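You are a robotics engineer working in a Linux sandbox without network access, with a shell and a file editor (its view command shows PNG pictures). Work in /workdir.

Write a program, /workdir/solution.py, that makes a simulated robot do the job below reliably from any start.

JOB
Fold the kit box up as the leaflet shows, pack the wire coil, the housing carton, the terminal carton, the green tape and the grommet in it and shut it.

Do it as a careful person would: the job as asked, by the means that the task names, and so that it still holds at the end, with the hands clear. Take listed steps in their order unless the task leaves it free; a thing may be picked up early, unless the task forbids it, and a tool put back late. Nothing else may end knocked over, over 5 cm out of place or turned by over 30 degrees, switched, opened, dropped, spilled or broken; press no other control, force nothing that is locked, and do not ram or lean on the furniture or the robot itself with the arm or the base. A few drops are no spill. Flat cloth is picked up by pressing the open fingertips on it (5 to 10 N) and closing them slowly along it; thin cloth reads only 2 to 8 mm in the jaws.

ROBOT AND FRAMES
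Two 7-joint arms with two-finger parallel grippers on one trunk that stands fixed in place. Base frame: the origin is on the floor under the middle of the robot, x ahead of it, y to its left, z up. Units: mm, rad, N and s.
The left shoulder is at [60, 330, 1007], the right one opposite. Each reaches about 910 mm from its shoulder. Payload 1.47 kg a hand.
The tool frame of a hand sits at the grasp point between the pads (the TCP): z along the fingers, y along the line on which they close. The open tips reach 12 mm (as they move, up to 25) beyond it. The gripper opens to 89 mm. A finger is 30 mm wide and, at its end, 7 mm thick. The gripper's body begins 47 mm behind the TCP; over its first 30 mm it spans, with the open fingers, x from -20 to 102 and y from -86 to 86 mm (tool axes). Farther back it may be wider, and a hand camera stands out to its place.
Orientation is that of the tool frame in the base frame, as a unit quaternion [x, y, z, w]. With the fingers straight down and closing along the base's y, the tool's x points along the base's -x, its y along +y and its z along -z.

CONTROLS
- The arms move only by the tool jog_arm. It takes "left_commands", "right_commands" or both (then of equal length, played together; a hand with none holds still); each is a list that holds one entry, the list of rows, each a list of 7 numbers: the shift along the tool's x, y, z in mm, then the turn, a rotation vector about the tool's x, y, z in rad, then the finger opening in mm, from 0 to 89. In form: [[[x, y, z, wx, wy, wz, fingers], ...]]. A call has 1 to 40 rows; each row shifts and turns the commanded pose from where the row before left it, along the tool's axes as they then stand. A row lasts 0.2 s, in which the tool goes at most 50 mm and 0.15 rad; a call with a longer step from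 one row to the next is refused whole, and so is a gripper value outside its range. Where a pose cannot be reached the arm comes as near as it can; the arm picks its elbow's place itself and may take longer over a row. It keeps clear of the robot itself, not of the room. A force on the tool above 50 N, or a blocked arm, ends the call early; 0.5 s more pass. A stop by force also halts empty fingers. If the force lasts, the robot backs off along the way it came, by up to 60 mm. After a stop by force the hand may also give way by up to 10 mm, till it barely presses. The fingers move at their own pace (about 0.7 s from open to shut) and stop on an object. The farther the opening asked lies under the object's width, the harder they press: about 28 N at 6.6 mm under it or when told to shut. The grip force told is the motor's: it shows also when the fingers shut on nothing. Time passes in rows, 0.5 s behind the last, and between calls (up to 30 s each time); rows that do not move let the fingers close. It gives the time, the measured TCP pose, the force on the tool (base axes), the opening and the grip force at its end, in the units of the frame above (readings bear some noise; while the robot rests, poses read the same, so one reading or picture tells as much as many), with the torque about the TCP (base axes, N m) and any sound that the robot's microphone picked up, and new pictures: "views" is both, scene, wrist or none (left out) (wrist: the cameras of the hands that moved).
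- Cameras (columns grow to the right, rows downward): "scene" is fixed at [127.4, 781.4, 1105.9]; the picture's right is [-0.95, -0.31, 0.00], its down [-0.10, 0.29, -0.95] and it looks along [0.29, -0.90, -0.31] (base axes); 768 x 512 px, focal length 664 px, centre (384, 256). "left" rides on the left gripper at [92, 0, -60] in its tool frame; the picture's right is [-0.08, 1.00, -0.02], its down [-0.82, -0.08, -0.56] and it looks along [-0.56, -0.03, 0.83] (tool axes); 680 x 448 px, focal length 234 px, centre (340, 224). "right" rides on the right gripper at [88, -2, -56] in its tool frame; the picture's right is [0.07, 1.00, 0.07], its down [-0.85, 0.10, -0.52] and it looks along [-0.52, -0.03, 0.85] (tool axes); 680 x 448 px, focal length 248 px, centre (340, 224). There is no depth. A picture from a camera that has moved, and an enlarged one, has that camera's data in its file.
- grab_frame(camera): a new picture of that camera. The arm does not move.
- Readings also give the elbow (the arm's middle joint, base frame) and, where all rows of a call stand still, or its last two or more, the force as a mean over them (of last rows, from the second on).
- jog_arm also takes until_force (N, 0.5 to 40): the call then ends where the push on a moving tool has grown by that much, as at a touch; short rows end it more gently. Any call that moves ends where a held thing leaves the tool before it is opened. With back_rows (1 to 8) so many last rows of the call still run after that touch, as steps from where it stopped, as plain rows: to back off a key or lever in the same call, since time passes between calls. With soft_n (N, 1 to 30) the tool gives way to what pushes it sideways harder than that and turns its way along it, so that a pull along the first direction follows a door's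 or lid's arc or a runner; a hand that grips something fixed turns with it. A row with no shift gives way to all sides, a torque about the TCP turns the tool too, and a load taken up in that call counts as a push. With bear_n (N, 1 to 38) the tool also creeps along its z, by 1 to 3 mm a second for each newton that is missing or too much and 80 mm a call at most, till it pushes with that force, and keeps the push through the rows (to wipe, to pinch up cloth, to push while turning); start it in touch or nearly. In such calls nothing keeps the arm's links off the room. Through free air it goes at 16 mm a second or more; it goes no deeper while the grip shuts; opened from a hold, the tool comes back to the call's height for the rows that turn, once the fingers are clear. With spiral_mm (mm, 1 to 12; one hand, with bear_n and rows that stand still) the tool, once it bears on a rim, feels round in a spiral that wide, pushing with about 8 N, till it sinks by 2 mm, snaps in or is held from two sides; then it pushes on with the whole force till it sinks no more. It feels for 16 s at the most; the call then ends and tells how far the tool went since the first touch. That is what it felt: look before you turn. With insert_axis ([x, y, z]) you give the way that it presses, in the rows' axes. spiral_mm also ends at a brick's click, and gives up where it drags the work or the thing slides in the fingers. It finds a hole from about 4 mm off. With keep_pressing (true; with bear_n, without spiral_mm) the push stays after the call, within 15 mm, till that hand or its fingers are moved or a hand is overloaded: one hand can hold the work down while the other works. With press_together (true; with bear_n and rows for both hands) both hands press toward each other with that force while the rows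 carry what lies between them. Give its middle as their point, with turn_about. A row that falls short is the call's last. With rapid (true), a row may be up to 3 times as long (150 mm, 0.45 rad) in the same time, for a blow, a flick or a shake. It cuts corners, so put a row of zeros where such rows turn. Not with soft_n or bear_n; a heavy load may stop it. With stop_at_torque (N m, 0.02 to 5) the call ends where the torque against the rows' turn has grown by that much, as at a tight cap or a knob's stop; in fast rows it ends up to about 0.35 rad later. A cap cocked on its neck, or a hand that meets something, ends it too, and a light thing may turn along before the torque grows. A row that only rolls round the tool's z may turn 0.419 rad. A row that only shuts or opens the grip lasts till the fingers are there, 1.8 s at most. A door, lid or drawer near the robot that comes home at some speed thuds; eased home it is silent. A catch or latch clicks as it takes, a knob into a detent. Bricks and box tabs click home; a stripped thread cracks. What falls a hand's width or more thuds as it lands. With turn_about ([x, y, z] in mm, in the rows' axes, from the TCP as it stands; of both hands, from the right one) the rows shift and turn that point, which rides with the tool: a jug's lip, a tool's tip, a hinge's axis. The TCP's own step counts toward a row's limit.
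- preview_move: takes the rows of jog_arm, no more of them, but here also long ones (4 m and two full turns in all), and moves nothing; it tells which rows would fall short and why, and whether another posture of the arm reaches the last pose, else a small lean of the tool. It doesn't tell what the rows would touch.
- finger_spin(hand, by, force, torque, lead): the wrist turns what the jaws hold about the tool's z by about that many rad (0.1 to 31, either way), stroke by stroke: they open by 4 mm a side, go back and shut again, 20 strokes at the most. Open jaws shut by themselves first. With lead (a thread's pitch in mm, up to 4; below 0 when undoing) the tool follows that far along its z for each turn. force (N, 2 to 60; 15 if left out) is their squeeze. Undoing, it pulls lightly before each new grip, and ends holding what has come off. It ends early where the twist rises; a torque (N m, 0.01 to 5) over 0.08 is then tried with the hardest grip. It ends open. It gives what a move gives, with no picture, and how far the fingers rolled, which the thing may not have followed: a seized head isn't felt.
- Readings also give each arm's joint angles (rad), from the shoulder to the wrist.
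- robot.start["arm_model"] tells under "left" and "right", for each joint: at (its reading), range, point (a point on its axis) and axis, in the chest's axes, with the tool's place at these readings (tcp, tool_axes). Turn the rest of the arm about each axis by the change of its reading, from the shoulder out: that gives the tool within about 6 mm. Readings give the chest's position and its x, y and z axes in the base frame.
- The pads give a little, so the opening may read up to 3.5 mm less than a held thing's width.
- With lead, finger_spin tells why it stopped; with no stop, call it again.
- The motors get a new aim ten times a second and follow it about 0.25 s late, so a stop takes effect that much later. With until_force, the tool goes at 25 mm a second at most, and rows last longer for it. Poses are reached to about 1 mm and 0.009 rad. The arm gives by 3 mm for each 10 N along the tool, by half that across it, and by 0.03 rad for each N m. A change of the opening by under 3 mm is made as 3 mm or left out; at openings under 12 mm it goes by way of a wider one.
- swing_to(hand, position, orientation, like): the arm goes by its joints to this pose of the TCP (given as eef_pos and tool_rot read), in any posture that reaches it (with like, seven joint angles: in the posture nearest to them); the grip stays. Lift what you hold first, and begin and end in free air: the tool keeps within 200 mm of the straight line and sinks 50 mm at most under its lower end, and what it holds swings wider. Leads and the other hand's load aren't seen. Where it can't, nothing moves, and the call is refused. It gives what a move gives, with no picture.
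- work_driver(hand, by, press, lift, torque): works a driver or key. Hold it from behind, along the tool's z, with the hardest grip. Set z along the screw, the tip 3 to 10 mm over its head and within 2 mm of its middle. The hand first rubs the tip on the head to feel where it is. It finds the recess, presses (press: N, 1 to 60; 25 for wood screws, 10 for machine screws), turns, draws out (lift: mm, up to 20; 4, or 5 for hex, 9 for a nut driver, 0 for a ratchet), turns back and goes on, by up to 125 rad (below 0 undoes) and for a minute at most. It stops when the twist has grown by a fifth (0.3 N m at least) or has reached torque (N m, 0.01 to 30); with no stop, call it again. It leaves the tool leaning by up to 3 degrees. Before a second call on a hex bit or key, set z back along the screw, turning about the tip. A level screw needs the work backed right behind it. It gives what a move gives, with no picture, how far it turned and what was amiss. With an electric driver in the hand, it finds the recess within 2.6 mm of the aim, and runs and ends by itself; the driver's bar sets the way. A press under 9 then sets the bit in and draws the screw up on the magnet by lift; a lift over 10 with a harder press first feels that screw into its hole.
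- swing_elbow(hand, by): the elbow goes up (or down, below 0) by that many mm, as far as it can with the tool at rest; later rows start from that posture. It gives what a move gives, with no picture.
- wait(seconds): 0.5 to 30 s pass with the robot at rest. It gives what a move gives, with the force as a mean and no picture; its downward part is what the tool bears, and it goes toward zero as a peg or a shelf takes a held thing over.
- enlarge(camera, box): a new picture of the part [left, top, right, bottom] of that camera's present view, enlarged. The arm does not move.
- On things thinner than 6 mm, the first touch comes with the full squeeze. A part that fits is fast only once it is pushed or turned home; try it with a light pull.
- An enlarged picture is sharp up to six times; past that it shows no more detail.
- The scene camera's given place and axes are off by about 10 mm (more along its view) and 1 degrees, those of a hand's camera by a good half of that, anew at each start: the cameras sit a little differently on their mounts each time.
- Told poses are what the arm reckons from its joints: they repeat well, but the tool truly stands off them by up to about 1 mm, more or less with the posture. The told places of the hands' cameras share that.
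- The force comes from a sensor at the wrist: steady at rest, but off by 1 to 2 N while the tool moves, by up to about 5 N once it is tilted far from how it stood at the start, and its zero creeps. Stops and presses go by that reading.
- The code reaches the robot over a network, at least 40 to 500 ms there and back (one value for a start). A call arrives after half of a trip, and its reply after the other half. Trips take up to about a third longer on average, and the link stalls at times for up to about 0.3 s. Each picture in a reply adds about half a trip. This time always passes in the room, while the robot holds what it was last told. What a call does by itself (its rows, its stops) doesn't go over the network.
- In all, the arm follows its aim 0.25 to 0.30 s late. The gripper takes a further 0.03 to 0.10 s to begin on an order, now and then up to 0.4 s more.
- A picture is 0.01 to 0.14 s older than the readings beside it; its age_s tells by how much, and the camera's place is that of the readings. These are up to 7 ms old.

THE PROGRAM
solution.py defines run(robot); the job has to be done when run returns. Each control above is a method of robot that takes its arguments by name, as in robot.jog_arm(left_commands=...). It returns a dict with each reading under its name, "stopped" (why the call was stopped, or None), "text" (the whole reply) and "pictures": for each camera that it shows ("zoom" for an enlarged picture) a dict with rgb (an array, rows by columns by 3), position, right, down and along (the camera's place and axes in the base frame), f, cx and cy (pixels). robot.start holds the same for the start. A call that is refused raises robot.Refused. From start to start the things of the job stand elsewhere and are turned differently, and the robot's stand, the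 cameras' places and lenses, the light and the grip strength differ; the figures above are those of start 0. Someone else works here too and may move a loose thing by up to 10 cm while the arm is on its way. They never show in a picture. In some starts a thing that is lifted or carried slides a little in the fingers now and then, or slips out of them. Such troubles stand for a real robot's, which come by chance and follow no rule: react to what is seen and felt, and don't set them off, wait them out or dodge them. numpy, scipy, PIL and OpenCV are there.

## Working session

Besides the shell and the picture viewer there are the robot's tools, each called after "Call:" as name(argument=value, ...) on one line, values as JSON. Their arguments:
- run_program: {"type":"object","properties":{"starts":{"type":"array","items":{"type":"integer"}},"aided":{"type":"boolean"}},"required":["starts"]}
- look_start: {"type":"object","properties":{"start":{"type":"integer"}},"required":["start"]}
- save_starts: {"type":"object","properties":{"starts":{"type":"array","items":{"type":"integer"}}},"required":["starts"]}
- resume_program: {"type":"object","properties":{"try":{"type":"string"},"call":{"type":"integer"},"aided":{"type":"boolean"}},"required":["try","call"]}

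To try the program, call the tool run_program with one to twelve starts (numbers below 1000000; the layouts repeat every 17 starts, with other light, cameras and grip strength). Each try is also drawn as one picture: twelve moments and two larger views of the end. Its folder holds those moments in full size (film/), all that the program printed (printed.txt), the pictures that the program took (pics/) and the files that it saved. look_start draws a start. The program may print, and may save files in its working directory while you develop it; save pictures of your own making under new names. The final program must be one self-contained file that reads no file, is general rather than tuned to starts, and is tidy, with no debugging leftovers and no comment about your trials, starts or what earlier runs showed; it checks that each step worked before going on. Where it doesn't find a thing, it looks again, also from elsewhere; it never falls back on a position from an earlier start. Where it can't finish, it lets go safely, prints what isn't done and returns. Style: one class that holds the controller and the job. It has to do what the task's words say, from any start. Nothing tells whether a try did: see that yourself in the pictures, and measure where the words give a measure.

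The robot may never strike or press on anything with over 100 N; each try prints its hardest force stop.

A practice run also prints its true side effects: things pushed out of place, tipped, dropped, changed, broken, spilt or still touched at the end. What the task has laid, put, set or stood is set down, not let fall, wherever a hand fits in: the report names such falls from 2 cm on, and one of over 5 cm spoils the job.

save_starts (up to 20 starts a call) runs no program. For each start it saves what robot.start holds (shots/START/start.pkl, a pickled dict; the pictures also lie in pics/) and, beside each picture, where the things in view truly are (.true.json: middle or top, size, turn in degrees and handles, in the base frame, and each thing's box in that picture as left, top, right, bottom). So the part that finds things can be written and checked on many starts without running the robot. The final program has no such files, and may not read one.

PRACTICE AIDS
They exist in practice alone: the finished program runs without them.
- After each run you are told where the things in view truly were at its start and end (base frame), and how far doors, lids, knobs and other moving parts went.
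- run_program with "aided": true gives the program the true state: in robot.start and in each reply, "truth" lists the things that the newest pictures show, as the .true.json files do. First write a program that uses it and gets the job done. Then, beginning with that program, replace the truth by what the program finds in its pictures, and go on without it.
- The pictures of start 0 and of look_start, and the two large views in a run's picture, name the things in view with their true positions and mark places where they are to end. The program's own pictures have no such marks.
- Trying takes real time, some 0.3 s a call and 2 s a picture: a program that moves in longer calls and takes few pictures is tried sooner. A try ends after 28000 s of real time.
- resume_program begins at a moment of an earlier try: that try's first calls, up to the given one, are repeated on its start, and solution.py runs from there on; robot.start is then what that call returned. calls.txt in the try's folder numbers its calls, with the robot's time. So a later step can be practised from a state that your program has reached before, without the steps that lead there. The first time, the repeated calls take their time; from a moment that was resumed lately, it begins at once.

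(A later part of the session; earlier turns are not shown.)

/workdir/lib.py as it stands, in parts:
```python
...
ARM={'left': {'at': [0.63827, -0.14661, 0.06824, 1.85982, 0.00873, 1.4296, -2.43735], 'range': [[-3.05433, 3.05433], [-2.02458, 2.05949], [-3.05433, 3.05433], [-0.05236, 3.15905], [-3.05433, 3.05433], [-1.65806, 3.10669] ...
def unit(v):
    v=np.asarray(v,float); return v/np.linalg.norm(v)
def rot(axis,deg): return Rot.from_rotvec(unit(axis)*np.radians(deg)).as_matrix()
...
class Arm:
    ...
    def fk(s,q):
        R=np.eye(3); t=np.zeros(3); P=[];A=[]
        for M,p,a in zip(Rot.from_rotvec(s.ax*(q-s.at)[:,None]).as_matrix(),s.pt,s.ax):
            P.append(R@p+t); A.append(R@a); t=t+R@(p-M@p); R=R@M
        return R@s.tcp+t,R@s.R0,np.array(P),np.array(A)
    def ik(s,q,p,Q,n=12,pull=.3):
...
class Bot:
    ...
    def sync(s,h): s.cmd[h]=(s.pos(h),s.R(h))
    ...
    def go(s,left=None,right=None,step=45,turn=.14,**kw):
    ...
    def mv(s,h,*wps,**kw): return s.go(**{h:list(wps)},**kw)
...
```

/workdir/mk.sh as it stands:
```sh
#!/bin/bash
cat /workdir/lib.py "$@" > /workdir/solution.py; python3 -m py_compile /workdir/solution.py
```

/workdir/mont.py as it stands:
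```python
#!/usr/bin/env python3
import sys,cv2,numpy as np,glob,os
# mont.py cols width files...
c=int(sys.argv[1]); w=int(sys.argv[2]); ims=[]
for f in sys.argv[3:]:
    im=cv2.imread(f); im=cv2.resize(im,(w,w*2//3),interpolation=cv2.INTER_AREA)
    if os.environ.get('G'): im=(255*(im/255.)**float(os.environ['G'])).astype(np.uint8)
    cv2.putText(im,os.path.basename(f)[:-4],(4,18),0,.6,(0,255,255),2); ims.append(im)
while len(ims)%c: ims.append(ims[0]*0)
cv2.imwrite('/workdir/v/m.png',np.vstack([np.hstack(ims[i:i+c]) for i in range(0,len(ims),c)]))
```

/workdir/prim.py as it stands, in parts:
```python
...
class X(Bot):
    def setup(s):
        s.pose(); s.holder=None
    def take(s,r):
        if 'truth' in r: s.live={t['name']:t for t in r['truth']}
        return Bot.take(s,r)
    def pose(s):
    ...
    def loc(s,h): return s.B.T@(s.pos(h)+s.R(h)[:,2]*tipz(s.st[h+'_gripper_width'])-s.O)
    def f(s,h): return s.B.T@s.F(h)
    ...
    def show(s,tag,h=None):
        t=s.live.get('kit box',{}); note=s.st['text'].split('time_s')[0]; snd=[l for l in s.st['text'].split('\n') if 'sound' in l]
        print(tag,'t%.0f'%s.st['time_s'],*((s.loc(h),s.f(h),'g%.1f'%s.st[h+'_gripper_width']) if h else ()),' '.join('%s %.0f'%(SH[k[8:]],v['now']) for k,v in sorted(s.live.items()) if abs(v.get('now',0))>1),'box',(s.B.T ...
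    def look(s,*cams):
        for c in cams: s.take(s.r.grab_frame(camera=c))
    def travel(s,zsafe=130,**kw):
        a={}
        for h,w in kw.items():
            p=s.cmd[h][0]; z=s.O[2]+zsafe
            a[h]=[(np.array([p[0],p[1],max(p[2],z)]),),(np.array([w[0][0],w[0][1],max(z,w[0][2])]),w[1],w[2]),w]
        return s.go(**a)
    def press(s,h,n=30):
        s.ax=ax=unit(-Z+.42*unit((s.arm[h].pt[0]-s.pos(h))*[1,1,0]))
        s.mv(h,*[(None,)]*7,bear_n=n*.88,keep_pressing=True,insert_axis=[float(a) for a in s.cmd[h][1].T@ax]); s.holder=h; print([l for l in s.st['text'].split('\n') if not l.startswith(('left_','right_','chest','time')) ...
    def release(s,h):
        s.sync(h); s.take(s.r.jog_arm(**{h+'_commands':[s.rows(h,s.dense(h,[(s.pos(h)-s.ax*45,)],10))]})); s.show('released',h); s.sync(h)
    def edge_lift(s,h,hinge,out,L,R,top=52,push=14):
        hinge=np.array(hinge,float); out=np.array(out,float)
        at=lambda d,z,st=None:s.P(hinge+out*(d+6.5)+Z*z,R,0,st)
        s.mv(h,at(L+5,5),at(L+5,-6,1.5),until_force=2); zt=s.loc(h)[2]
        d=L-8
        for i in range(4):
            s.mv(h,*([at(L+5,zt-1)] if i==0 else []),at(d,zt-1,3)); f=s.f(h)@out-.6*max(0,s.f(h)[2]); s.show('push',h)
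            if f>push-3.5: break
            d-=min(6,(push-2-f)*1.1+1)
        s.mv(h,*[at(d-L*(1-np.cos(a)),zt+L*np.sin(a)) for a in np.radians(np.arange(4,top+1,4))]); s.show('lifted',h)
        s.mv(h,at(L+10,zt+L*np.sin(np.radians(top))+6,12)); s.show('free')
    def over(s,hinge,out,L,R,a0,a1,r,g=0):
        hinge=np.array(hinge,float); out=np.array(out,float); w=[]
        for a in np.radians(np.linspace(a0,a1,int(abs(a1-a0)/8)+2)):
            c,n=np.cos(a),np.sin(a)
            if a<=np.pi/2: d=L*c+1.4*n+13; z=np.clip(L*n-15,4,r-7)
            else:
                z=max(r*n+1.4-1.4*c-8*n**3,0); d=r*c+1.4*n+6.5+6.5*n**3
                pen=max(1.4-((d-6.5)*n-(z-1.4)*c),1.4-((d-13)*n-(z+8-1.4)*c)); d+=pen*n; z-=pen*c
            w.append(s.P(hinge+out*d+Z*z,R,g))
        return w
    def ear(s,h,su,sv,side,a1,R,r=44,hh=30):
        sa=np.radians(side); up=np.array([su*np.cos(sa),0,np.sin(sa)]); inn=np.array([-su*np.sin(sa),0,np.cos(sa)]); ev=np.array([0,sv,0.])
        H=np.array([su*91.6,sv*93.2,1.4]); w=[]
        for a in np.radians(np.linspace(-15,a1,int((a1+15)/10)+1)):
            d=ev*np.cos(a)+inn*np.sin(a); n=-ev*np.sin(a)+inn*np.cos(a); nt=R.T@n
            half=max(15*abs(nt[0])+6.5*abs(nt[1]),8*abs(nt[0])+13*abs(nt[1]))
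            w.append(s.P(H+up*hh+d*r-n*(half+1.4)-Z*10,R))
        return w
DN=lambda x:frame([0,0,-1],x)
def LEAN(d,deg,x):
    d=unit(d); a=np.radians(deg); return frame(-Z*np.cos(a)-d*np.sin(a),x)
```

View /workdir/v/m.png

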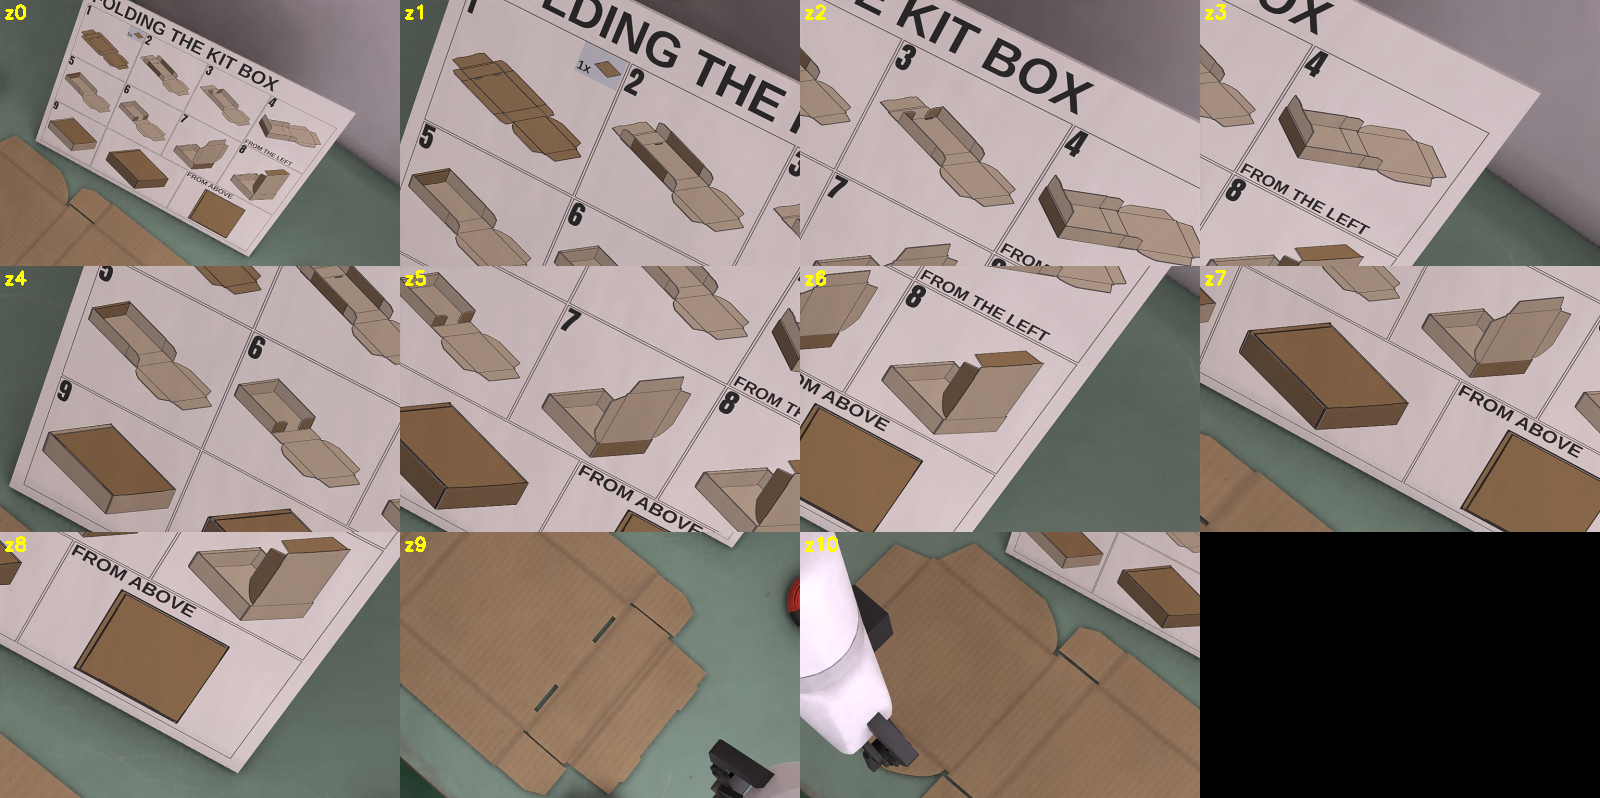

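```bash
cd /workdir && cat exp/e9.py && cat runs/018_start6/printed.txt | head -60; cat runs/017_start6/printed.txt | cut -c1-200
```

```text
def run(robot):
    b=X(robot); b.setup(); D=[]
    b.go(left=[b.P((0,350,250),DN([1,0,0]),0)],right=[b.P((0,-250,250),DN([1,0,0]),0)])
    for h,p,R,g in [('right',(165,10,0),DN([0,1,0]),0),('right',(-160,10,0),DN([0,1,0]),0),('right',(30,-235,0),DN([1,0,0]),0),('left',(170,150,0),LEAN([0,1,0],40,[0,-1,0]),0),('left',(-190,130,0),LEAN([0,1,0],40,[0,-1,0]),50),('left',(0,400,0),DN([1,0,0]),0)]:
        p=np.array(p,float)
        b.travel(zsafe=90,**{h:b.P(p+Z*(20 if R[2,2]>-.9 else 8),R,g)}); b.trim(h)
        b.mv(h,b.P(p-Z*10,R,g,2),until_force=2); p0=b.cmd[h][0].copy(); t=unit((b.arm[h].pt[0]-p0)*[1,1,0]); n=np.cross(Z,t)
        for d in [(0,0,0),(2,0,-5),(4,0,-12),(8,0,-13),(1,0,-11),(4,4,-12),(4,-4,-12)]:
            b.mv(h,(p0+t*d[0]+n*d[1]+Z*d[2],),(None,),(None,),step=4)
            D.append(dict(h=h,q=b.q(h),cmd=b.cmd[h][0],cR=b.cmd[h][1],p=b.pos(h),R=b.R(h),F=b.F(h),T=np.array(b.st[h+'_ft_torque'])))
            M=np.array([t,n,Z]); print(M@(b.pos(h)-b.cmd[h][0]),M@b.F(h),end=' ')
        print()
        b.mv(h,(p0+Z*100,))
    pickle.dump(D,open('D.pkl','wb'))
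long way round right
[-0.6  0.3  0. ] [-0.  -0.1  0.2] [-2.6  0.3  4.9] [-0.1 -0.2  6.6] [-4.5  0.2 11.9] [ 3.1 -1.2 16.5] [-8.2  0.2 13. ] [-6.1 -0.7 14.2] [-1.6  0.3 10.9] [ 7.6  0.4 17.4] [-4.5 -3.7 11.9] [ 3.3 -3.9 16.8] [-4.5  4.2 11.9] [ 1.8  3.2 15.8] 
[-0.4 -0.2  0. ] [0.1 0.1 0.5] [-2.5 -0.1  4.9] [ 2.  -1.8 11.1] [-4.4 -0.2 11.9] [ 5.7 -1.4 27.1] [-8.2 -0.3 12.9] [-0.8 -1.3 25.5] [-1.5 -0.1 10.9] [10.  -1.4 28.2] [-4.5 -4.1 11.9] [ 7.1 -8.  28.4] [-4.3  3.7 11.9] [ 6.5  6.9 27.8] 
[ 0.2 -0.9  0. ] [ 0.  -0.2  0. ] [-1.8 -0.9  4.8] [ 3.2  0.  10.6] [-3.8 -0.9 11.8] [ 5.   0.5 24.6] [-7.7 -0.9 12.8] [-1.1 -0.1 23. ] [-0.8 -0.9 10.8] [ 9.6  0.3 25.3] [-3.9 -4.8 11.8] [ 4.9 -6.5 24. ] [-3.8  3.  11.8] [ 6.5  6.5 25.9] 
[ 0.2 -0.3  0. ] [-0.  -0.1  0.3] [-1.5 -0.3  4.9] [-1.2 -0.2  6.1] [-3.3 -0.4 11.9] [ 1.7 -0.6 14.8] [-6.7 -0.5 12.8] [-7.1  0.4 12.4] [-0.3 -0.5 10.8] [ 6.6 -0.8 15.7] [-3.1 -4.4 11.8] [ 2.1 -3.1 14.9] [-3.1  3.4 11.8] [ 0.5  2.9 14.4] 
[-0.2 -0.   0.1] [ 0.3 -0.1  0.2] [-2.6 -1.   4.7] [-1.3  0.2 12.3] [-4.5 -0.5 10.9] [-1.6  3.4 27.7] SHORT left [ 2.6 -1.2 12.6] []
["left joints allow a turn about the tool's z of: [0.873, -5.061]"]
press t12 [32.6  1.2 12.3] [ 0.1 -2.1 26.7] g52.5  box [0. 0. 2.] -10.0 0
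[ 0.8  0.1 -0.1  2.6  0.   0.4 -0.6] [ 0.8  0.7 -0.2  1.7  1.3  0.8 -2.1]
push t15 [-147.4   10.7    1.3] [-12.2  -0.4   6.2] g0.0  box [0. 0. 2.] -10.0 0
push t16 [-143.8   10.6    1.4] [-13.5   0.7   6.7] g0.0  box [3. 1. 2.] -10.0 0
push t17 [-141.    10.6    1.4] [-15.4   0.7   7.2] g0.0  box [6. 1. 2.] -10.0 0
lifted t20 [-118.2    9.9   42.1] [-9.5 -1.9  5.6] g0.0 LS 54 box [8. 1. 2.] -10.0 0
free t22 LS 23 box [8. 1. 2.] -10.0 0
over t26 [-77.6  10.   30.9] [-4.1  0.6  0.8] g0.0 LS 128 box [ 0. -0.  2.] -10.0 0
held t41 [-77.    9.9  31.1] [-3.3  0.6  0.6] g0.0 LS 128 box [ 0. -0.  2.] -10.0 0
free t44 [27.7  1.7 11.9] [ 3.  -1.  25.8] g52.8 LS 76 box [ 0. -0.  2.] -10.0 0
released t46 [32.  -5.5 28.6] [-0.2 -0.3 -0.3] g50.0 LS 76 box [ 0. -0.  2.] -10.0 0
["left joints allow a turn about the tool's z of: [0.873, -5.236]"]
press t55 [-37.3   1.6  12.4] [-2.3 -1.  29. ] g52.1 LS 76 box [0. 0. 2.] -10.0 0
[ 0.4  0.7 -0.1  1.6  0.1  0.8 -1.2] [ 0.8  0.6 -0.1  2.   1.4  0.7 -2.2]
push t58 [148.1  11.5   3.7] [10.9  1.8  0. ] g0.0 LS 76 RS 2 box [0. 0. 2.] -10.0 0
lifted t61 [121.1  11.4  41.9] [ 0.3 -0.   0.3] g0.0 LS 76 RS 5 box [0. 0. 2.] -10.0 0
free t63 LS 76 RS 5 box [0. 0. 2.] -10.0 0
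over t67 [75.1 11.8 31.2] [-0.1  0.3  0.1] g0.0 LS 76 RS 5 box [ 0. -0.  2.] -10.0 0
held t82 [75.2 11.7 31.1] [0.1 0.2 0.1] g0.0 LS 76 RS 5 box [ 0. -0.  2.] -10.0 0
free t85 [-37.2   1.3  12.4] [-2.4 -0.7 29. ] g52.5 LS 76 RS 5 box [ 0. -0.  2.] -10.0 0
released t87 [-28.4  -4.9  32.3] [-0.1  0.4  0.1] g50.0 LS 76 RS 5 box [ 0. -0.  2.] -10.0 0
["left joints allow a turn about the tool's z of: [0.873, -5.236]"]
ready t97 LS 76 RS 5 box [0. 0. 2.] -10.0 0
```

```bash
cd /workdir && cat > /tmp/fit.py <<'E'
exec(open('lib.py').read()+open('prim.py').read())
from scipy.optimize import nnls
A=Arm(ARM['right'],np.array([0,0,1007.])); B=rot(Z,-10); O=np.array([480,-121,742.])
rows=[];y=[]
for p,q,C in [((165,10,24),[.4,.7,-.1,1.6,.1,.8,-1.2],[.54,-.30,.77,1.1]),((-160,10,24),[.8,.1,-.1,2.6,0,.4,-.6],[.68,-.28,.49,.53])]:
    P=O+B@np.array(p); q,e=A.ik(np.array(q),P,B@DN([0,1,0]),20,0); t,R,Pj,Ax=A.fk(q); tip=t-Z*24
    tt=unit((A.pt[0]-t)*[1,1,0]); M=np.array([tt,np.cross(Z,tt),Z]); J=M@np.cross(Ax,tip-Pj).T/1000
    comps=[J[:,:4]@J[:,:4].T,J[:,4:]@J[:,4:].T,np.diag([.5,.5,1])]
    for k,(i,j) in enumerate([(0,0),(0,2),(2,2),(1,1)]): rows.append([c[i,j] for c in comps]); y.append(C[k])
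x,r=nnls(np.array(rows),np.array(y)); np.set_printoptions(precision=3); print(x,r,np.array(rows)@x,y)
E
python3 /tmp/fit.py
```

```text
[1.121 1.479 0.257] 0.1739903095522298 [ 0.539 -0.401  0.847  1.034  0.658 -0.314  0.502  0.441] [0.54, -0.3, 0.77, 1.1, 0.68, -0.28, 0.49, 0.53]
```

```bash
cd /workdir
python3 - <<'E'
s=open('prim.py').read()
a=s.index("    def press("); b=s.index("    def release(")
s=s[:a]+'''    def C(s,h):
        t,R,P,A=s.arm[h].fk(s.q(h)); J=np.cross(A,t+R[:,2]*24-P).T/1000
        return J@np.diag([1.1]*4+[1.5]*3)@J.T+R@np.diag([.13,.13,.26])@R.T
    def press(s,h,n=30,side=(0,0,0)):
        F=-Z*n+s.B@np.array(side,float); s.ax=ax=unit(s.C(h)@F)
        s.mv(h,*[(None,)]*7,bear_n=float(min(38,F@ax)),keep_pressing=True,insert_axis=[float(a) for a in s.cmd[h][1].T@ax]); s.holder=h
'''+s[b:]
a=s.index("    def edge_lift("); b=s.index("    def over(")
s=s[:a]+'''    def edge_lift(s,h,hinge,out,L,R,top=52,push=15):
        hinge=np.array(hinge,float); out=np.array(out,float)
        def at(d,z,st=None,F=None):
            w=s.P(hinge+out*(d+6.5)+Z*z,R,0,st)
            return w if F is None else (w[0]-s.C(h)@s.B@F,)+w[1:]
        s.mv(h,at(L+5,5),at(L+5,-6,1.5),until_force=2); zt=s.loc(h)[2]
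        d=L; F=out*(push+1.5)+Z*3
        for i in range(4):
            s.mv(h,*([at(L+5,zt,F=Z*2)] if i==0 else []),at(d,zt,4,F)); f=s.f(h)@out-.6*max(0,s.f(h)[2]); s.show('push',h)
            if f>push-3.5: break
            d-=min(6,(push-2-f)*.8+1)
        s.mv(h,*[at(d-L*(1-np.cos(a)),zt+L*np.sin(a),F=np.interp(a,[.4,.9],[push,6])*(out*np.cos(a)+Z*np.sin(a))+min(4,a*14)*(out*np.sin(a)-Z*np.cos(a))) for a in np.radians(np.arange(6.5,top+1,6.5))]); s.show('lifted',h)
        s.mv(h,at(L+10,zt+L*np.sin(np.radians(top))+6,15)); s.show('free')
'''+s[b:]
open('prim.py','w').write(s)
E
cat > exp/e10.py <<'E'
def run(robot):
    b=X(robot); b.setup(); K,F='left','right'
    RK=LEAN([0,1,0],40,[0,-1,0]); R=DN([0,1,0])
    b.go(left=[b.P((0,200,250),RK,50)],right=[b.P((-120,-150,250),R,0)])
    for su in (-1,1):
        h,o=F,K
        b.travel(zsafe=90,left=b.P((-su*35,200,90),RK,50))
        b.travel(zsafe=90,right=b.P((su*156,10,8),R))
        b.travel(zsafe=40,left=b.P((-su*35,0,17),RK,50))
        b.press(o,32,(su*5,0,0)); b.show('press',o); b.pose()
        H=(su*91.6,10,0); out=(su,0,0)
        b.edge_lift(h,H,out,51.3,R); b.pose()
        b.mv(h,b.P((su*162,10,4),R),*b.over(H,out,51.3,R,15,132,42)); b.show('over',h)
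        b.take(robot.wait(seconds=15))
        b.mv(h,*b.over(H,out,51.3,R,130,60,42),views='wrist'); b.show('free',o); b.release(o); b.pose()
    b.travel(zsafe=90,left=b.P((0,200,90),RK,50))
    b.travel(zsafe=90,right=b.P((130,-140,90),DN([1,0,0])))
    b.travel(zsafe=90,left=b.P((0,50,17),RK,50))
    b.press(K,30); b.take(robot.jog_arm(right_commands=[[[0]*7]],views='both')); b.pose(); b.show('ready',K)
    R=DN([1,0,0])
    for su in (1,-1):
        w=b.ear(F,su,-1,77,155,R)
        b.travel(zsafe=90,right=w[0]); b.mv(F,*w); b.show('ear',F); b.take(robot.wait(seconds=3))
        b.mv(F,*w[::-1][:10]); b.mv(F,(b.cmd[F][0]+Z*60,),views='wrist'); b.show('ear free',F)
E
./mk.sh prim.py exp/e10.py
```

```text
(no output)
```

Call:
run_program(starts=[6], aided=true)

```text
start 6: the program ran to its end; ended at 122 s after 42 calls; force stops 0; side effects: kit box is still touched; picture: runs/019_start6/film.png
truly, at the start (base frame, mm): kit box middle [480.0, -121.0, 743.0], turned -10.0 degrees; wire coil middle [689.0, -198.0, 750.0]; kit box inside top [480.0, -120.0, 744.0], turned -10.0 degrees; housing carton middle [555.0, 378.0, 756.0], turned 58.0 degrees; terminal carton middle [589.0, -448.0, 755.0], turned 42.0 degrees; green tape middle [369.0, -362.0, 750.0], turned 28.0 degrees; grommet middle [632.0, 497.0, 754.0], turned 156.0 degrees; kit box front wall middle [458.0, -242.0, 743.0], turned to -0.0 degrees (shut 90.0, open 0.0); kit box left front ear middle [343.0, -221.0, 743.0], turned to -0.0 degrees (shut 90.0, open 0.0); kit box wall top middle [453.0, -270.0, 743.0], turned to -0.0 degrees (shut 90.0, open 0.0); kit box inner wall middle [448.0, -298.0, 743.0], turned to 0.0 degrees (shut 90.0, open 0.0); kit box left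 side middle [364.0, -100.0, 743.0], turned to 0.0 degrees (shut 90.0, open 0.0); kit box left lid wing middle [418.0, 137.0, 743.0], turned to 0.0 degrees (shut 90.0, open 0.0); kit box left back ear middle [386.0, 19.0, 743.0], turned to 0.0 degrees (shut 90.0, open 0.0); kit box right front ear middle [573.0, -263.0, 743.0], turned to -0.0 degrees (shut 90.0, open 0.0); kit box right side middle [595.0, -142.0, 743.0], turned to 0.0 degrees (shut 90.0, open 0.0)
truly, at the end (base frame, mm): kit box middle [480.0, -121.0, 743.0], turned -11.0 degrees; wire coil middle [689.0, -198.0, 750.0]; kit box inside top [481.0, -119.0, 744.0], turned -11.0 degrees; housing carton middle [555.0, 378.0, 756.0], turned 58.0 degrees; terminal carton middle [589.0, -448.0, 755.0], turned 42.0 degrees; green tape middle [369.0, -362.0, 750.0], turned 28.0 degrees; grommet middle [632.0, 497.0, 754.0], turned 156.0 degrees; kit box back wall middle [503.0, -1.0, 743.0], turned to 0.0 degrees (shut 90.0, open 0.0); kit box left front ear middle [393.0, -199.0, 776.0], turned to 90.7 degrees (shut 90.0, open 0.0); kit box left back ear middle [405.0, 17.0, 767.0], turned to 0.0 degrees (shut 90.0, open 0.0); kit box left side middle [383.0, -103.0, 767.0], turned to 72.2 degrees (shut 90.0, open 0.0); kit box right back ear middle [600.0, -20.0, 767.0], turned to 0.0 degrees (shut 90.0, open 0.0); kit box right side middle [577.0, -139.0, 767.0], turned to 73.4 degrees (shut 90.0, open 0.0); kit box front wall middle [458.0, -241.0, 743.0], turned to 0.1 degrees (shut 90.0, open 0.0); kit box wall top middle [452.0, -270.0, 743.0], turned to -0.0 degrees (shut 90.0, open 0.0); kit box inner wall middle [447.0, -298.0, 743.0], turned to -0.0 degrees (shut 90.0, open 0.0)
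truly, parts that move: kit box front wall turns from 90 (shut) to 0 (open) degrees: -0 at the start, -0 to 0.1 on the way, 0.1 at the end; kit box left front ear turns from 90 (shut) to 0 (open) degrees: -0 at the start, -0 to 158.8 on the way, 90.7 at the end; kit box wall top turns from 90 (shut) to 0 (open) degrees: -0 at the start, -0 to -0 on the way, -0 at the end; kit box inner wall turns from 90 (shut) to 0 (open) degrees: 0 at the start, 0 to 0 on the way, -0 at the end; kit box left side turns from 90 (shut) to 0 (open) degrees: 0 at the start, 0 to 130.2 on the way, 72.2 at the end; kit box left lid wing turns from 90 (shut) to 0 (open) degrees: 0 at the start, 0 to 0 on the way, 0 at the end; kit box left back ear turns from 90 (shut) to 0 (open) degrees: 0 at the start, 0 to 0 on the way, 0 at the end; kit box right front ear turns from 90 (shut) to 0 (open) degrees: -0 at the start, -0 to 152.9 on the way, 87.3 at the end
press t12 [30.4  0.  12. ] [ 0.7 -0.2 30.6] g53.2  box [0. 0. 2.] -10.0 0
push t15 [-147.4    9.5    1.4] [-10.   -1.1   1.6] g0.0  box [0. 0. 2.] -10.0 0
push t16 [-145.     9.7    1.4] [-13.3  -0.    2.6] g0.0  box [2. 1. 2.] -10.0 0
lifted t18 [-122.4    9.8   41.2] [0.3 0.2 0.5] g0.0 LS 16 box [2. 1. 2.] -10.0 0
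free t19 LS 16 box [2. 1. 2.] -10.0 0
over t23 [-76.4  10.5  30.3] [-3.9 -0.1  0.9] g0.0 LS 130 box [0. 0. 2.] -10.0 0
free t42 [29.2 -0.2 11.8] [ 1.1  0.6 32. ] g52.8 LS 77 box [ 0. -1.  2.] -10.0 0
released t43 [37.9 -2.3 24.8] [-0.6  0.2 -0.6] g50.0 LS 77 box [ 0. -1.  2.] -10.0 0
press t52 [-36.    1.4  12.7] [-3.4 -1.  31.2] g52.5 LS 77 box [ 0. -0.  2.] -10.0 0
push t56 [148.6  10.2   1.7] [12.4 -1.5  7.2] g0.0 LS 77 box [ 0. -0.  2.] -10.0 0
push t57 [146.2   9.9   1.8] [18.2  0.5  4.1] g0.0 LS 77 box [-2.  0.  2.] -11.0 0
lifted t59 [125.3  10.   42.9] [8.4 0.1 3.7] g0.0 LS 77 RS 54 box [-2.  0.  2.] -11.0 0
free t60 LS 77 RS 23 box [-2.  0.  2.] -11.0 0
over t64 [75.3  9.6 32.1] [ 4.3 -0.1  0.8] g0.0 LS 77 RS 131 box [0. 0. 2.] -11.0 0
free t83 [-34.9   0.9  12.4] [-4.7  0.6 32. ] g52.8 LS 77 RS 78 box [0. 0. 2.] -11.0 0
released t84 [-34.4   1.5  13. ] [-0.3  0.3  1.6] g50.0 LS 77 RS 78 box [0. 0. 2.] -11.0 0
ready t95 [-2.6 51.  12.4] [-1.   0.2 29.3] g52.5 LS 77 RS 78 box [-0.  0.  2.] -11.0 0
ear t100 [ 62.9 -61.5  27.4] [-0.2 -0.4  0.4] g0.0 LS 77 rfe 153 RS 74 box [-0.  0.  2.] -11.0 0
ear free t108 [  64.6 -127.2   86.5] [0.4 0.4 0.4] g0.0 LS 77 rfe 87 RS 73 box [-0.  0.  2.] -11.0 0
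ear t115 [-66.3 -60.5  27.1] [ 0.5 -0.2  0.4] g0.0 lfe 159 LS 73 rfe 87 RS 73 box [-0.  0.  2.] -11.0 0
ear free t122 [ -67.4 -126.6   87. ] [0.2 0.  0.8] g0.0 lfe 91 LS 72 RS 73 box [-0.  0.  2.] -11.0 0
```

```bash
cd /workdir && python3 - <<'E'
s=open('prim.py').read()
s=s.replace("def edge_lift(s,h,hinge,out,L,R,top=52,push=15):","def edge_lift(s,h,hinge,out,L,R,top=52,push=15,shrink=2):")
s=s.replace("at(d-L*(1-np.cos(a)),zt+L*np.sin(a),","at(d-L*(1-np.cos(a))-shrink*a,zt+(L-shrink*a)*np.sin(a),").replace("+min(4,a*14)*","+min(4,a*14)*51/L*")
s=s.replace("s.show('released',h); s.sync(h)","s.show('released',h); print(s.st['text'].split('time_s')[0],s.st['stopped']); s.sync(h)")
open('prim.py','w').write(s)
E
cat > exp/e11.py <<'E'
def run(robot):
    b=X(robot); b.look('right'); b.setup(); K,F='left','right'; b.g['left']=50
    R=DN([1,0,0]); H=(0,-96.7,0); out=(0,-1,0)
    b.travel(zsafe=90,right=b.P((0,-215,8),R),)
    b.edge_lift(F,H,out,106.3,R,top=55,push=11,shrink=10); b.look('scene'); b.show('s')
    g=60; o=g/2+6.5
    T=lambda v,z:b.P((0,v-o,z),R,g)
    b.mv(F,T(-215,70),T(-215,6))
    w=[T(-96.7-(52*np.cos(a)+1.4*np.sin(a)+6.5),np.clip(52*np.sin(a)-15,6,40)) for a in np.radians(np.arange(15,91,7.5))]
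    b.mv(F,*w,step=20,views='scene'); b.show('up',F)
    r=40
    b.mv(F,T(-100,92),step=15); b.show('top',F)
    for A in ([15,30,45],[60,75,90]):
        b.mv(F,*[T(-98+(r+6)*np.sin(a),53+r*np.cos(a)+2*np.sin(a)) for a in np.radians(A)]); b.show('roll',F)
    b.look('scene','right')
E
./mk.sh prim.py exp/e11.py
```

```text
(no output)
```

Call:
resume_program(try="019_start6", call=42, aided=true)

```text
start 6: the program ran to its end; ended at 142 s after 15 calls; force stops 0; side effects: kit box is still touched; picture: runs/020_start6/film.png
truly, at the start (base frame, mm): kit box middle [480.0, -121.0, 743.0], turned -10.0 degrees; wire coil middle [689.0, -198.0, 750.0]; kit box inside top [480.0, -120.0, 744.0], turned -10.0 degrees; housing carton middle [555.0, 378.0, 756.0], turned 58.0 degrees; terminal carton middle [589.0, -448.0, 755.0], turned 42.0 degrees; green tape middle [369.0, -362.0, 750.0], turned 28.0 degrees; grommet middle [632.0, 497.0, 754.0], turned 156.0 degrees; kit box front wall middle [458.0, -242.0, 743.0], turned to -0.0 degrees (shut 90.0, open 0.0); kit box left front ear middle [343.0, -221.0, 743.0], turned to -0.0 degrees (shut 90.0, open 0.0); kit box wall top middle [453.0, -270.0, 743.0], turned to -0.0 degrees (shut 90.0, open 0.0); kit box inner wall middle [448.0, -298.0, 743.0], turned to 0.0 degrees (shut 90.0, open 0.0); kit box left side middle [364.0, -100.0, 743.0], turned to 0.0 degrees (shut 90.0, open 0.0); kit box left lid wing middle [418.0, 137.0, 743.0], turned to 0.0 degrees (shut 90.0, open 0.0); kit box left back ear middle [386.0, 19.0, 743.0], turned to 0.0 degrees (shut 90.0, open 0.0); kit box right front ear middle [573.0, -263.0, 743.0], turned to -0.0 degrees (shut 90.0, open 0.0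); kit box right side middle [595.0, -142.0, 743.0], turned to 0.0 degrees (shut 90.0, open 0.0)
truly, at the end (base frame, mm): kit box middle [481.0, -120.0, 743.0], turned -11.0 degrees; wire coil middle [689.0, -198.0, 750.0]; kit box inside top [481.0, -118.0, 744.0], turned -11.0 degrees; housing carton middle [555.0, 378.0, 756.0], turned 58.0 degrees; terminal carton middle [589.0, -448.0, 755.0], turned 42.0 degrees; green tape middle [369.0, -362.0, 750.0], turned 28.0 degrees; grommet middle [632.0, 497.0, 754.0], turned 156.0 degrees; kit box back wall middle [504.0, 0.0, 743.0], turned to 0.0 degrees (shut 90.0, open 0.0); kit box front wall middle [458.0, -240.0, 743.0], turned to 0.0 degrees (shut 90.0, open 0.0); kit box left front ear middle [393.0, -198.0, 776.0], turned to 90.6 degrees (shut 90.0, open 0.0); kit box right front ear middle [533.0, -226.0, 776.0], turned to 87.2 degrees (shut 90.0, open 0.0); kit box wall top middle [452.0, -268.0, 743.0], turned to 10.8 degrees (shut 90.0, open 0.0); kit box left back ear middle [406.0, 18.0, 767.0], turned to 0.0 degrees (shut 90.0, open 0.0); kit box inner wall middle [447.0, -296.0, 749.0], turned to -0.2 degrees (shut 90.0, open 0.0); kit box left side middle [383.0, -101.0, 767.0], turned to 72.2 degrees (shut 90.0, open 0.0); kit box right back ear middle [601.0, -19.0, 767.0], turned to 0.0 degrees (shut 90.0, open 0.0)
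truly, parts that move: kit box front wall turns from 90 (shut) to 0 (open) degrees: -0 at the start, -0 to 0.1 on the way, 0 at the end; kit box left front ear turns from 90 (shut) to 0 (open) degrees: -0 at the start, -0 to 158.8 on the way, 90.6 at the end; kit box wall top turns from 90 (shut) to 0 (open) degrees: -0 at the start, -0 to 10.8 on the way, 10.8 at the end; kit box inner wall turns from 90 (shut) to 0 (open) degrees: 0 at the start, -0.8 to 0 on the way, -0.2 at the end; kit box left side turns from 90 (shut) to 0 (open) degrees: 0 at the start, 0 to 130.2 on the way, 72.2 at the end; kit box left lid wing turns from 90 (shut) to 0 (open) degrees: 0 at the start, 0 to 0 on the way, 0 at the end; kit box left back ear turns from 90 (shut) to 0 (open) degrees: 0 at the start, 0 to 0 on the way, 0 at the end; kit box right front ear turns from 90 (shut) to 0 (open) degrees: -0 at the start, -0 to 152.9 on the way, 87.2 at the end
push t127 [  -0.7 -208.8    1.3] [ -2.3 -10.7   6.1] g0.0 LS 72 rfe 87 RS 73 box [-0.  0.  2.] -11.0 0
push t128 [  -0.7 -208.4    1.4] [ -0.6 -14.4   6.2] g0.0 LS 72 rfe 87 RS 73 box [-0.  0.  2.] -11.0 0
lifted t130 [  -1.1 -154.3   76.7] [0.3 0.1 0.2] g0.0 lfe 91 LS 72 rfe 87 top 9 box [1. 1. 2.] -11.0 0
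free t132 LS 72 rfe 87 RS 73 top 9 box [1. 1. 2.] -11.0 0
s t132 LS 72 rfe 87 RS 73 top 9 box [1. 1. 2.] -11.0 0
up t137 [  -0.2 -141.1   36.5] [0.6 0.  0. ] g59.8 lfe 91 LS 72 rfe 87 top 11 box [1. 1. 2.] -11.0 0
top t138 [  -0.9 -136.8   92. ] [ 0.2 -0.1 -0.1] g59.8 lfe 91 LS 72 rfe 87 top 11 box [1. 1. 2.] -11.0 0
roll t140 [  -1.1 -102.7   83.5] [0.  0.  0.3] g59.8 lfe 91 LS 72 rfe 87 RS 73 top 11 box [1. 1. 2.] -11.0 0
roll t142 [ -1.2 -89.4  55.1] [0.2 0.  0.3] g59.8 lfe 91 LS 72 rfe 87 top 11 box [1. 1. 2.] -11.0 0
```

```bash
cd /workdir && python3 - <<'E'
s=open('prim.py').read()
s=s.replace("zt+(L-shrink*a)*np.sin(a),","zt+(L-shrink*a)*np.sin(a)-np.interp(a,[.3,.9],[0,9]),").replace("np.interp(a,[.4,.9],[push,6])","np.interp(a,[.5,.9],[push,6])")
open('prim.py','w').write(s)
E
cat > exp/e11.py <<'E'
def run(robot):
    b=X(robot); b.look('right'); b.setup(); K,F='left','right'; b.g['left']=50
    R=DN([1,0,0]); H=(0,-147.7,0); out=(0,-1,0)
    b.mv(F,b.P((0,-150,110),R),views='wrist')
    b.travel(zsafe=90,right=b.P((0,-215,8),R),)
    b.edge_lift(F,H,out,55.3,R)
    b.mv(F,b.P((0,-222,4),R),*b.over(H,out,55.3,R,15,115,42)); b.show('over',F)
    b.mv(F,b.P((0,-165,75),R),b.P((0,-165,75),R,65),(None,),(None,)); b.show('rest',F)
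    b.mv(F,b.P((0,-165,20),R,65),b.P((0,-148,20),R,40),b.P((0,-148,20),R,0),(None,),(None,)); b.show('pinch',F)
    for A in ([7.5,15,22,30],[37,45,52,60],[68,75,83,90]):
        b.mv(F,*[b.P((0,-96.7-51*np.cos(a),20+51*np.sin(a)),R,0) for a in np.radians(A)]); b.show('raise',F)
    b.take(robot.wait(seconds=10))
    g=60; o=g/2+6.5
    b.mv(F,b.P((0,-110,75),R,g),(None,),(None,),b.P((0,-125,125),R,g)); b.show('rest',F)
    T=lambda v,z:b.P((0,v-o,z),R,g)
    b.mv(F,T(-200,125),T(-200,20))
    w=[T(-96.7-(52*np.cos(a)+1.4*np.sin(a)+6.5),np.clip(52*np.sin(a)-15,6,40)) for a in np.radians(np.arange(37.5,91,7.5))]
    b.mv(F,*w,step=20,views='wrist'); b.show('up',F)
    r=40
    b.mv(F,T(-100,92),step=15); b.show('top',F)
    for A in ([15,30,45],[60,75,90]):
        b.mv(F,*[T(-98+(r+6)*np.sin(a),53+r*np.cos(a)+2*np.sin(a)) for a in np.radians(A)]); b.show('roll',F)
    b.look('scene','right')
E
./mk.sh prim.py exp/e11.py
```

```text
(no output)
```

Call:
resume_program(try="019_start6", call=42, aided=true)

```text
start 6: the program ran to its end; ended at 167 s after 23 calls; force stops 0; side effects: kit box is still touched; kit box inner is still touched; picture: runs/021_start6/film.png
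truly, at the start (base frame, mm): kit box middle [480.0, -121.0, 743.0], turned -10.0 degrees; wire coil middle [689.0, -198.0, 750.0]; kit box inside top [480.0, -120.0, 744.0], turned -10.0 degrees; housing carton middle [555.0, 378.0, 756.0], turned 58.0 degrees; terminal carton middle [589.0, -448.0, 755.0], turned 42.0 degrees; green tape middle [369.0, -362.0, 750.0], turned 28.0 degrees; grommet middle [632.0, 497.0, 754.0], turned 156.0 degrees; kit box front wall middle [458.0, -242.0, 743.0], turned to -0.0 degrees (shut 90.0, open 0.0); kit box left front ear middle [343.0, -221.0, 743.0], turned to -0.0 degrees (shut 90.0, open 0.0); kit box wall top middle [453.0, -270.0, 743.0], turned to -0.0 degrees (shut 90.0, open 0.0); kit box inner wall middle [448.0, -298.0, 743.0], turned to 0.0 degrees (shut 90.0, open 0.0); kit box left side middle [364.0, -100.0, 743.0], turned to 0.0 degrees (shut 90.0, open 0.0); kit box left lid wing middle [418.0, 137.0, 743.0], turned to 0.0 degrees (shut 90.0, open 0.0); kit box left back ear middle [386.0, 19.0, 743.0], turned to 0.0 degrees (shut 90.0, open 0.0); kit box right front ear middle [573.0, -263.0, 743.0], turned to -0.0 degrees (shut 90.0, open 0.0); kit box right side middle [595.0, -142.0, 743.0], turned to 0.0 degrees (shut 90.0, open 0.0)
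truly, at the end (base frame, mm): kit box middle [482.0, -119.0, 743.0], turned -11.0 degrees; wire coil middle [689.0, -198.0, 750.0]; kit box inside top [482.0, -117.0, 744.0], turned -11.0 degrees; housing carton middle [555.0, 378.0, 756.0], turned 58.0 degrees; terminal carton middle [589.0, -448.0, 755.0], turned 42.0 degrees; green tape middle [369.0, -362.0, 750.0], turned 28.0 degrees; grommet middle [632.0, 497.0, 754.0], turned 156.0 degrees; kit box inner wall middle [467.0, -198.0, 808.0], turned to 76.0 degrees (shut 90.0, open 0.0); kit box wall top middle [463.0, -221.0, 797.0], turned to 5.2 degrees (shut 90.0, open 0.0); kit box front wall middle [463.0, -217.0, 768.0], turned to 81.4 degrees (shut 90.0, open 0.0); kit box back wall middle [505.0, 2.0, 743.0], turned to 0.0 degrees (shut 90.0, open 0.0); kit box left front ear middle [395.0, -198.0, 776.0], turned to 87.3 degrees (shut 90.0, open 0.0); kit box right front ear middle [533.0, -224.0, 775.0], turned to 87.2 degrees (shut 90.0, open 0.0); kit box left back ear middle [407.0, 19.0, 767.0], turned to 0.0 degrees (shut 90.0, open 0.0); kit box left side middle [385.0, -100.0, 767.0], turned to 73.5 degrees (shut 90.0, open 0.0); kit box right back ear middle [601.0, -17.0, 767.0], turned to 0.0 degrees (shut 90.0, open 0.0)
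truly, parts that move: kit box front wall turns from 90 (shut) to 0 (open) degrees: -0 at the start, -0.1 to 86.6 on the way, 81.4 at the end; kit box left front ear turns from 90 (shut) to 0 (open) degrees: -0 at the start, -0 to 90.7 on the way, 87.3 at the end; kit box wall top turns from 90 (shut) to 0 (open) degrees: -0 at the start, -2.5 to 10.7 on the way, 5.2 at the end; kit box inner wall turns from 90 (shut) to 0 (open) degrees: 0 at the start, 0 to 116.3 on the way, 76 at the end; kit box left side turns from 90 (shut) to 0 (open) degrees: 0 at the start, 0 to 73.5 on the way, 73.5 at the end; kit box left lid wing turns from 90 (shut) to 0 (open) degrees: 0 at the start, 0 to 0 on the way, 0 at the end; kit box left back ear turns from 90 (shut) to 0 (open) degrees: 0 at the start, 0 to 0 on the way, 0 at the end; kit box right front ear turns from 90 (shut) to 0 (open) degrees: -0 at the start, -0 to 88.4 on the way, 87.2 at the end
push t129 [  -1.1 -208.6    1.3] [ -1.6 -13.3   4.5] g0.0 lfe 91 LS 72 RS 73 box [-0.  0.  2.] -11.0 0
push t130 [  -0.9 -207.     1.4] [  0.  -15.8   3.8] g0.0 lfe 91 LS 72 RS 73 box [1. 1. 2.] -11.0 0
lifted t132 [  -0.3 -188.9   37.2] [ -3.9 -17.5  13.8] g0.0 in 36 lfe 91 LS 72 RS 73 top 11 box [0. 3. 2.] -11.0 0
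free t134 in 13 lfe 91 LS 72 RS 73 box [0. 3. 2.] -11.0 0
over t137 [  -0.5 -140.4   38.5] [-3.5  2.3  9.4] g0.0 in 116 lfe 91 LS 72 rfe 87 top 4 box [1. 3. 2.] -11.0 0
rest t140 [   0.1 -165.2   73.8] [0.2 0.1 0.3] g65.1 in 57 lfe 91 LS 72 rfe 87 box [1. 3. 2.] -11.0 0
pinch t142 [  -0.2 -151.1   18.4] [ 0.5 -4.9  1.4] g2.8 in 86 lfe 91 LS 72 rfe 87 top 4 box [1. 3. 2.] -11.0 0
raise t144 [  -0.4 -144.8   43.6] [ 2.1 -6.3 -0.2] g2.8 FW 27 in 60 lfe 91 LS 72 rfe 87 top 4 box [1. 3. 2.] -11.0 0
raise t145 [  -0.4 -126.9   64.3] [-1.1 -7.6  5.6] g2.8 FW 54 in 37 lfe 91 LS 72 rfe 87 box [1. 3. 2.] -11.0 0
raise t146 [ -0.3 -98.1  74.9] [-5.7 -4.7 12.2] g3.1 FW 85 in 8 lfe 91 LS 72 rfe 88 top -2 box [1. 3. 2.] -11.0 0
rest t159 [  -0.6 -125.6  124.2] [0.1 0.1 0.1] g59.5 FW 49 in 29 lfe 91 LS 72 RS 73 box [1. 3. 2.] -11.0 0
up t163 [  -0.8 -142.3   36.4] [ 0.5 -1.9  1.1] g59.5 FW 87 in 39 lfe 91 LS 72 rfe 88 top 2 box [1. 3. 2.] -11.0 0
top t165 [  -0.4 -137.6   91.5] [-0.  -0.4 -0.2] g59.5 FW 72 in 40 lfe 91 LS 72 rfe 87 top 2 box [1. 3. 2.] -11.0 0
roll t166 [  -0.3 -103.1   82.1] [ 0.1 -0.8  0.9] g59.5 FW 83 in 60 lfe 91 LS 72 rfe 87 top 4 box [2. 2. 2.] -11.0 0
roll t167 [  1.8 -86.9  59.6] [0.9 2.  7.9] g62.3 FW 83 in 75 lfe 90 LS 73 rfe 88 top 5 box [2. 2. 2.] -11.0 0
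```

```bash
cd /workdir && tail -4 runs/021_start6/calls.txt; ls runs/021_start6/pics | tail -5; python3 mont.py 2 700 $(ls runs/021_start6/pics/*.png | tail -2)
cat > exp/e12.py <<'E'
def run(robot):
    b=X(robot); b.look('right'); b.setup(); K,F='left','right'; b.g['left']=50; b.g['right']=60
    R=DN([1,0,0])
    S=lambda vt,z,g:b.P((0,vt+g/2,z),R,g)
    b.mv(F,S(-114,62,60),S(-112,48,60)); b.show('a',F)
    for vt,z,g in [(-106,38,54),(-101,28,46),(-99,20,38),(-99,15,28),(-99,14,18),(-99,14,12),(-99,14,0)]:
        b.mv(F,S(vt,z,g),(None,),step=5); b.show('s',F)
    b.look('right')
    b.mv(F,S(-110,14,30),(None,),S(-110,70,30)); b.show('open',F)
    b.look('right')
E
./mk.sh prim.py exp/e12.py
```

```text
62 166.0 s jog_arm
63 167.2 s jog_arm
64 167.2 s grab_frame
65 167.3 s grab_frame
082_right.png
087_scene.json
087_scene.png
088_right.json
088_right.png
```

View /workdir/v/m.png

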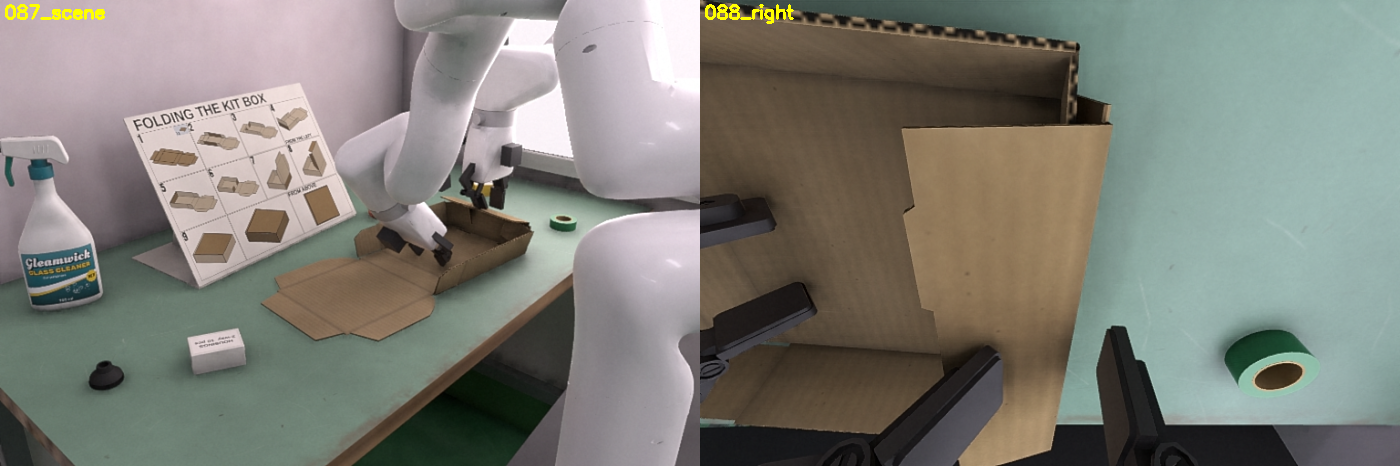

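```bash
cd /workdir && cat > exp/e12.py <<'E'
def run(robot):
    b=X(robot); b.look('right'); b.setup(); K,F='left','right'; b.g['left']=50; b.g['right']=60
    Rt=lambda t:LEAN([0,-1,0],t,[1,0,0])
    ey=lambda t:np.array([0,np.cos(np.radians(t)),np.sin(np.radians(t))])
    Ld=lambda v,z,g,t:b.P(np.array([0,v,z])-ey(t)*g/2,Rt(t),g)
    S=lambda v,z,g,t:b.P(np.array([0,v,z])+ey(t)*g/2,Rt(t),g)
    b.mv(F,Ld(-68,84,60,20),Ld(-56,70,60,20)); b.show('a',F)
    for a in [(-54,60,58,20),(-54,52,54,20),(-54,44,52,20),(-56,35,48,20),(-60,27,42,16),(-68,20,33,12),(-76,17,24,8),(-84,16,15,3)]:
        b.mv(F,Ld(*a),(None,),step=5); b.show('s',F)
    b.look('right')
    b.mv(F,S(-94,14,0,0),(None,),(None,)); b.show('sq',F)
    b.look('right')
    b.mv(F,S(-110,14,30,0),(None,),S(-110,70,30,0)); b.show('open',F)
    b.look('right')
E
./mk.sh prim.py exp/e12.py
```

```text
(no output)
```

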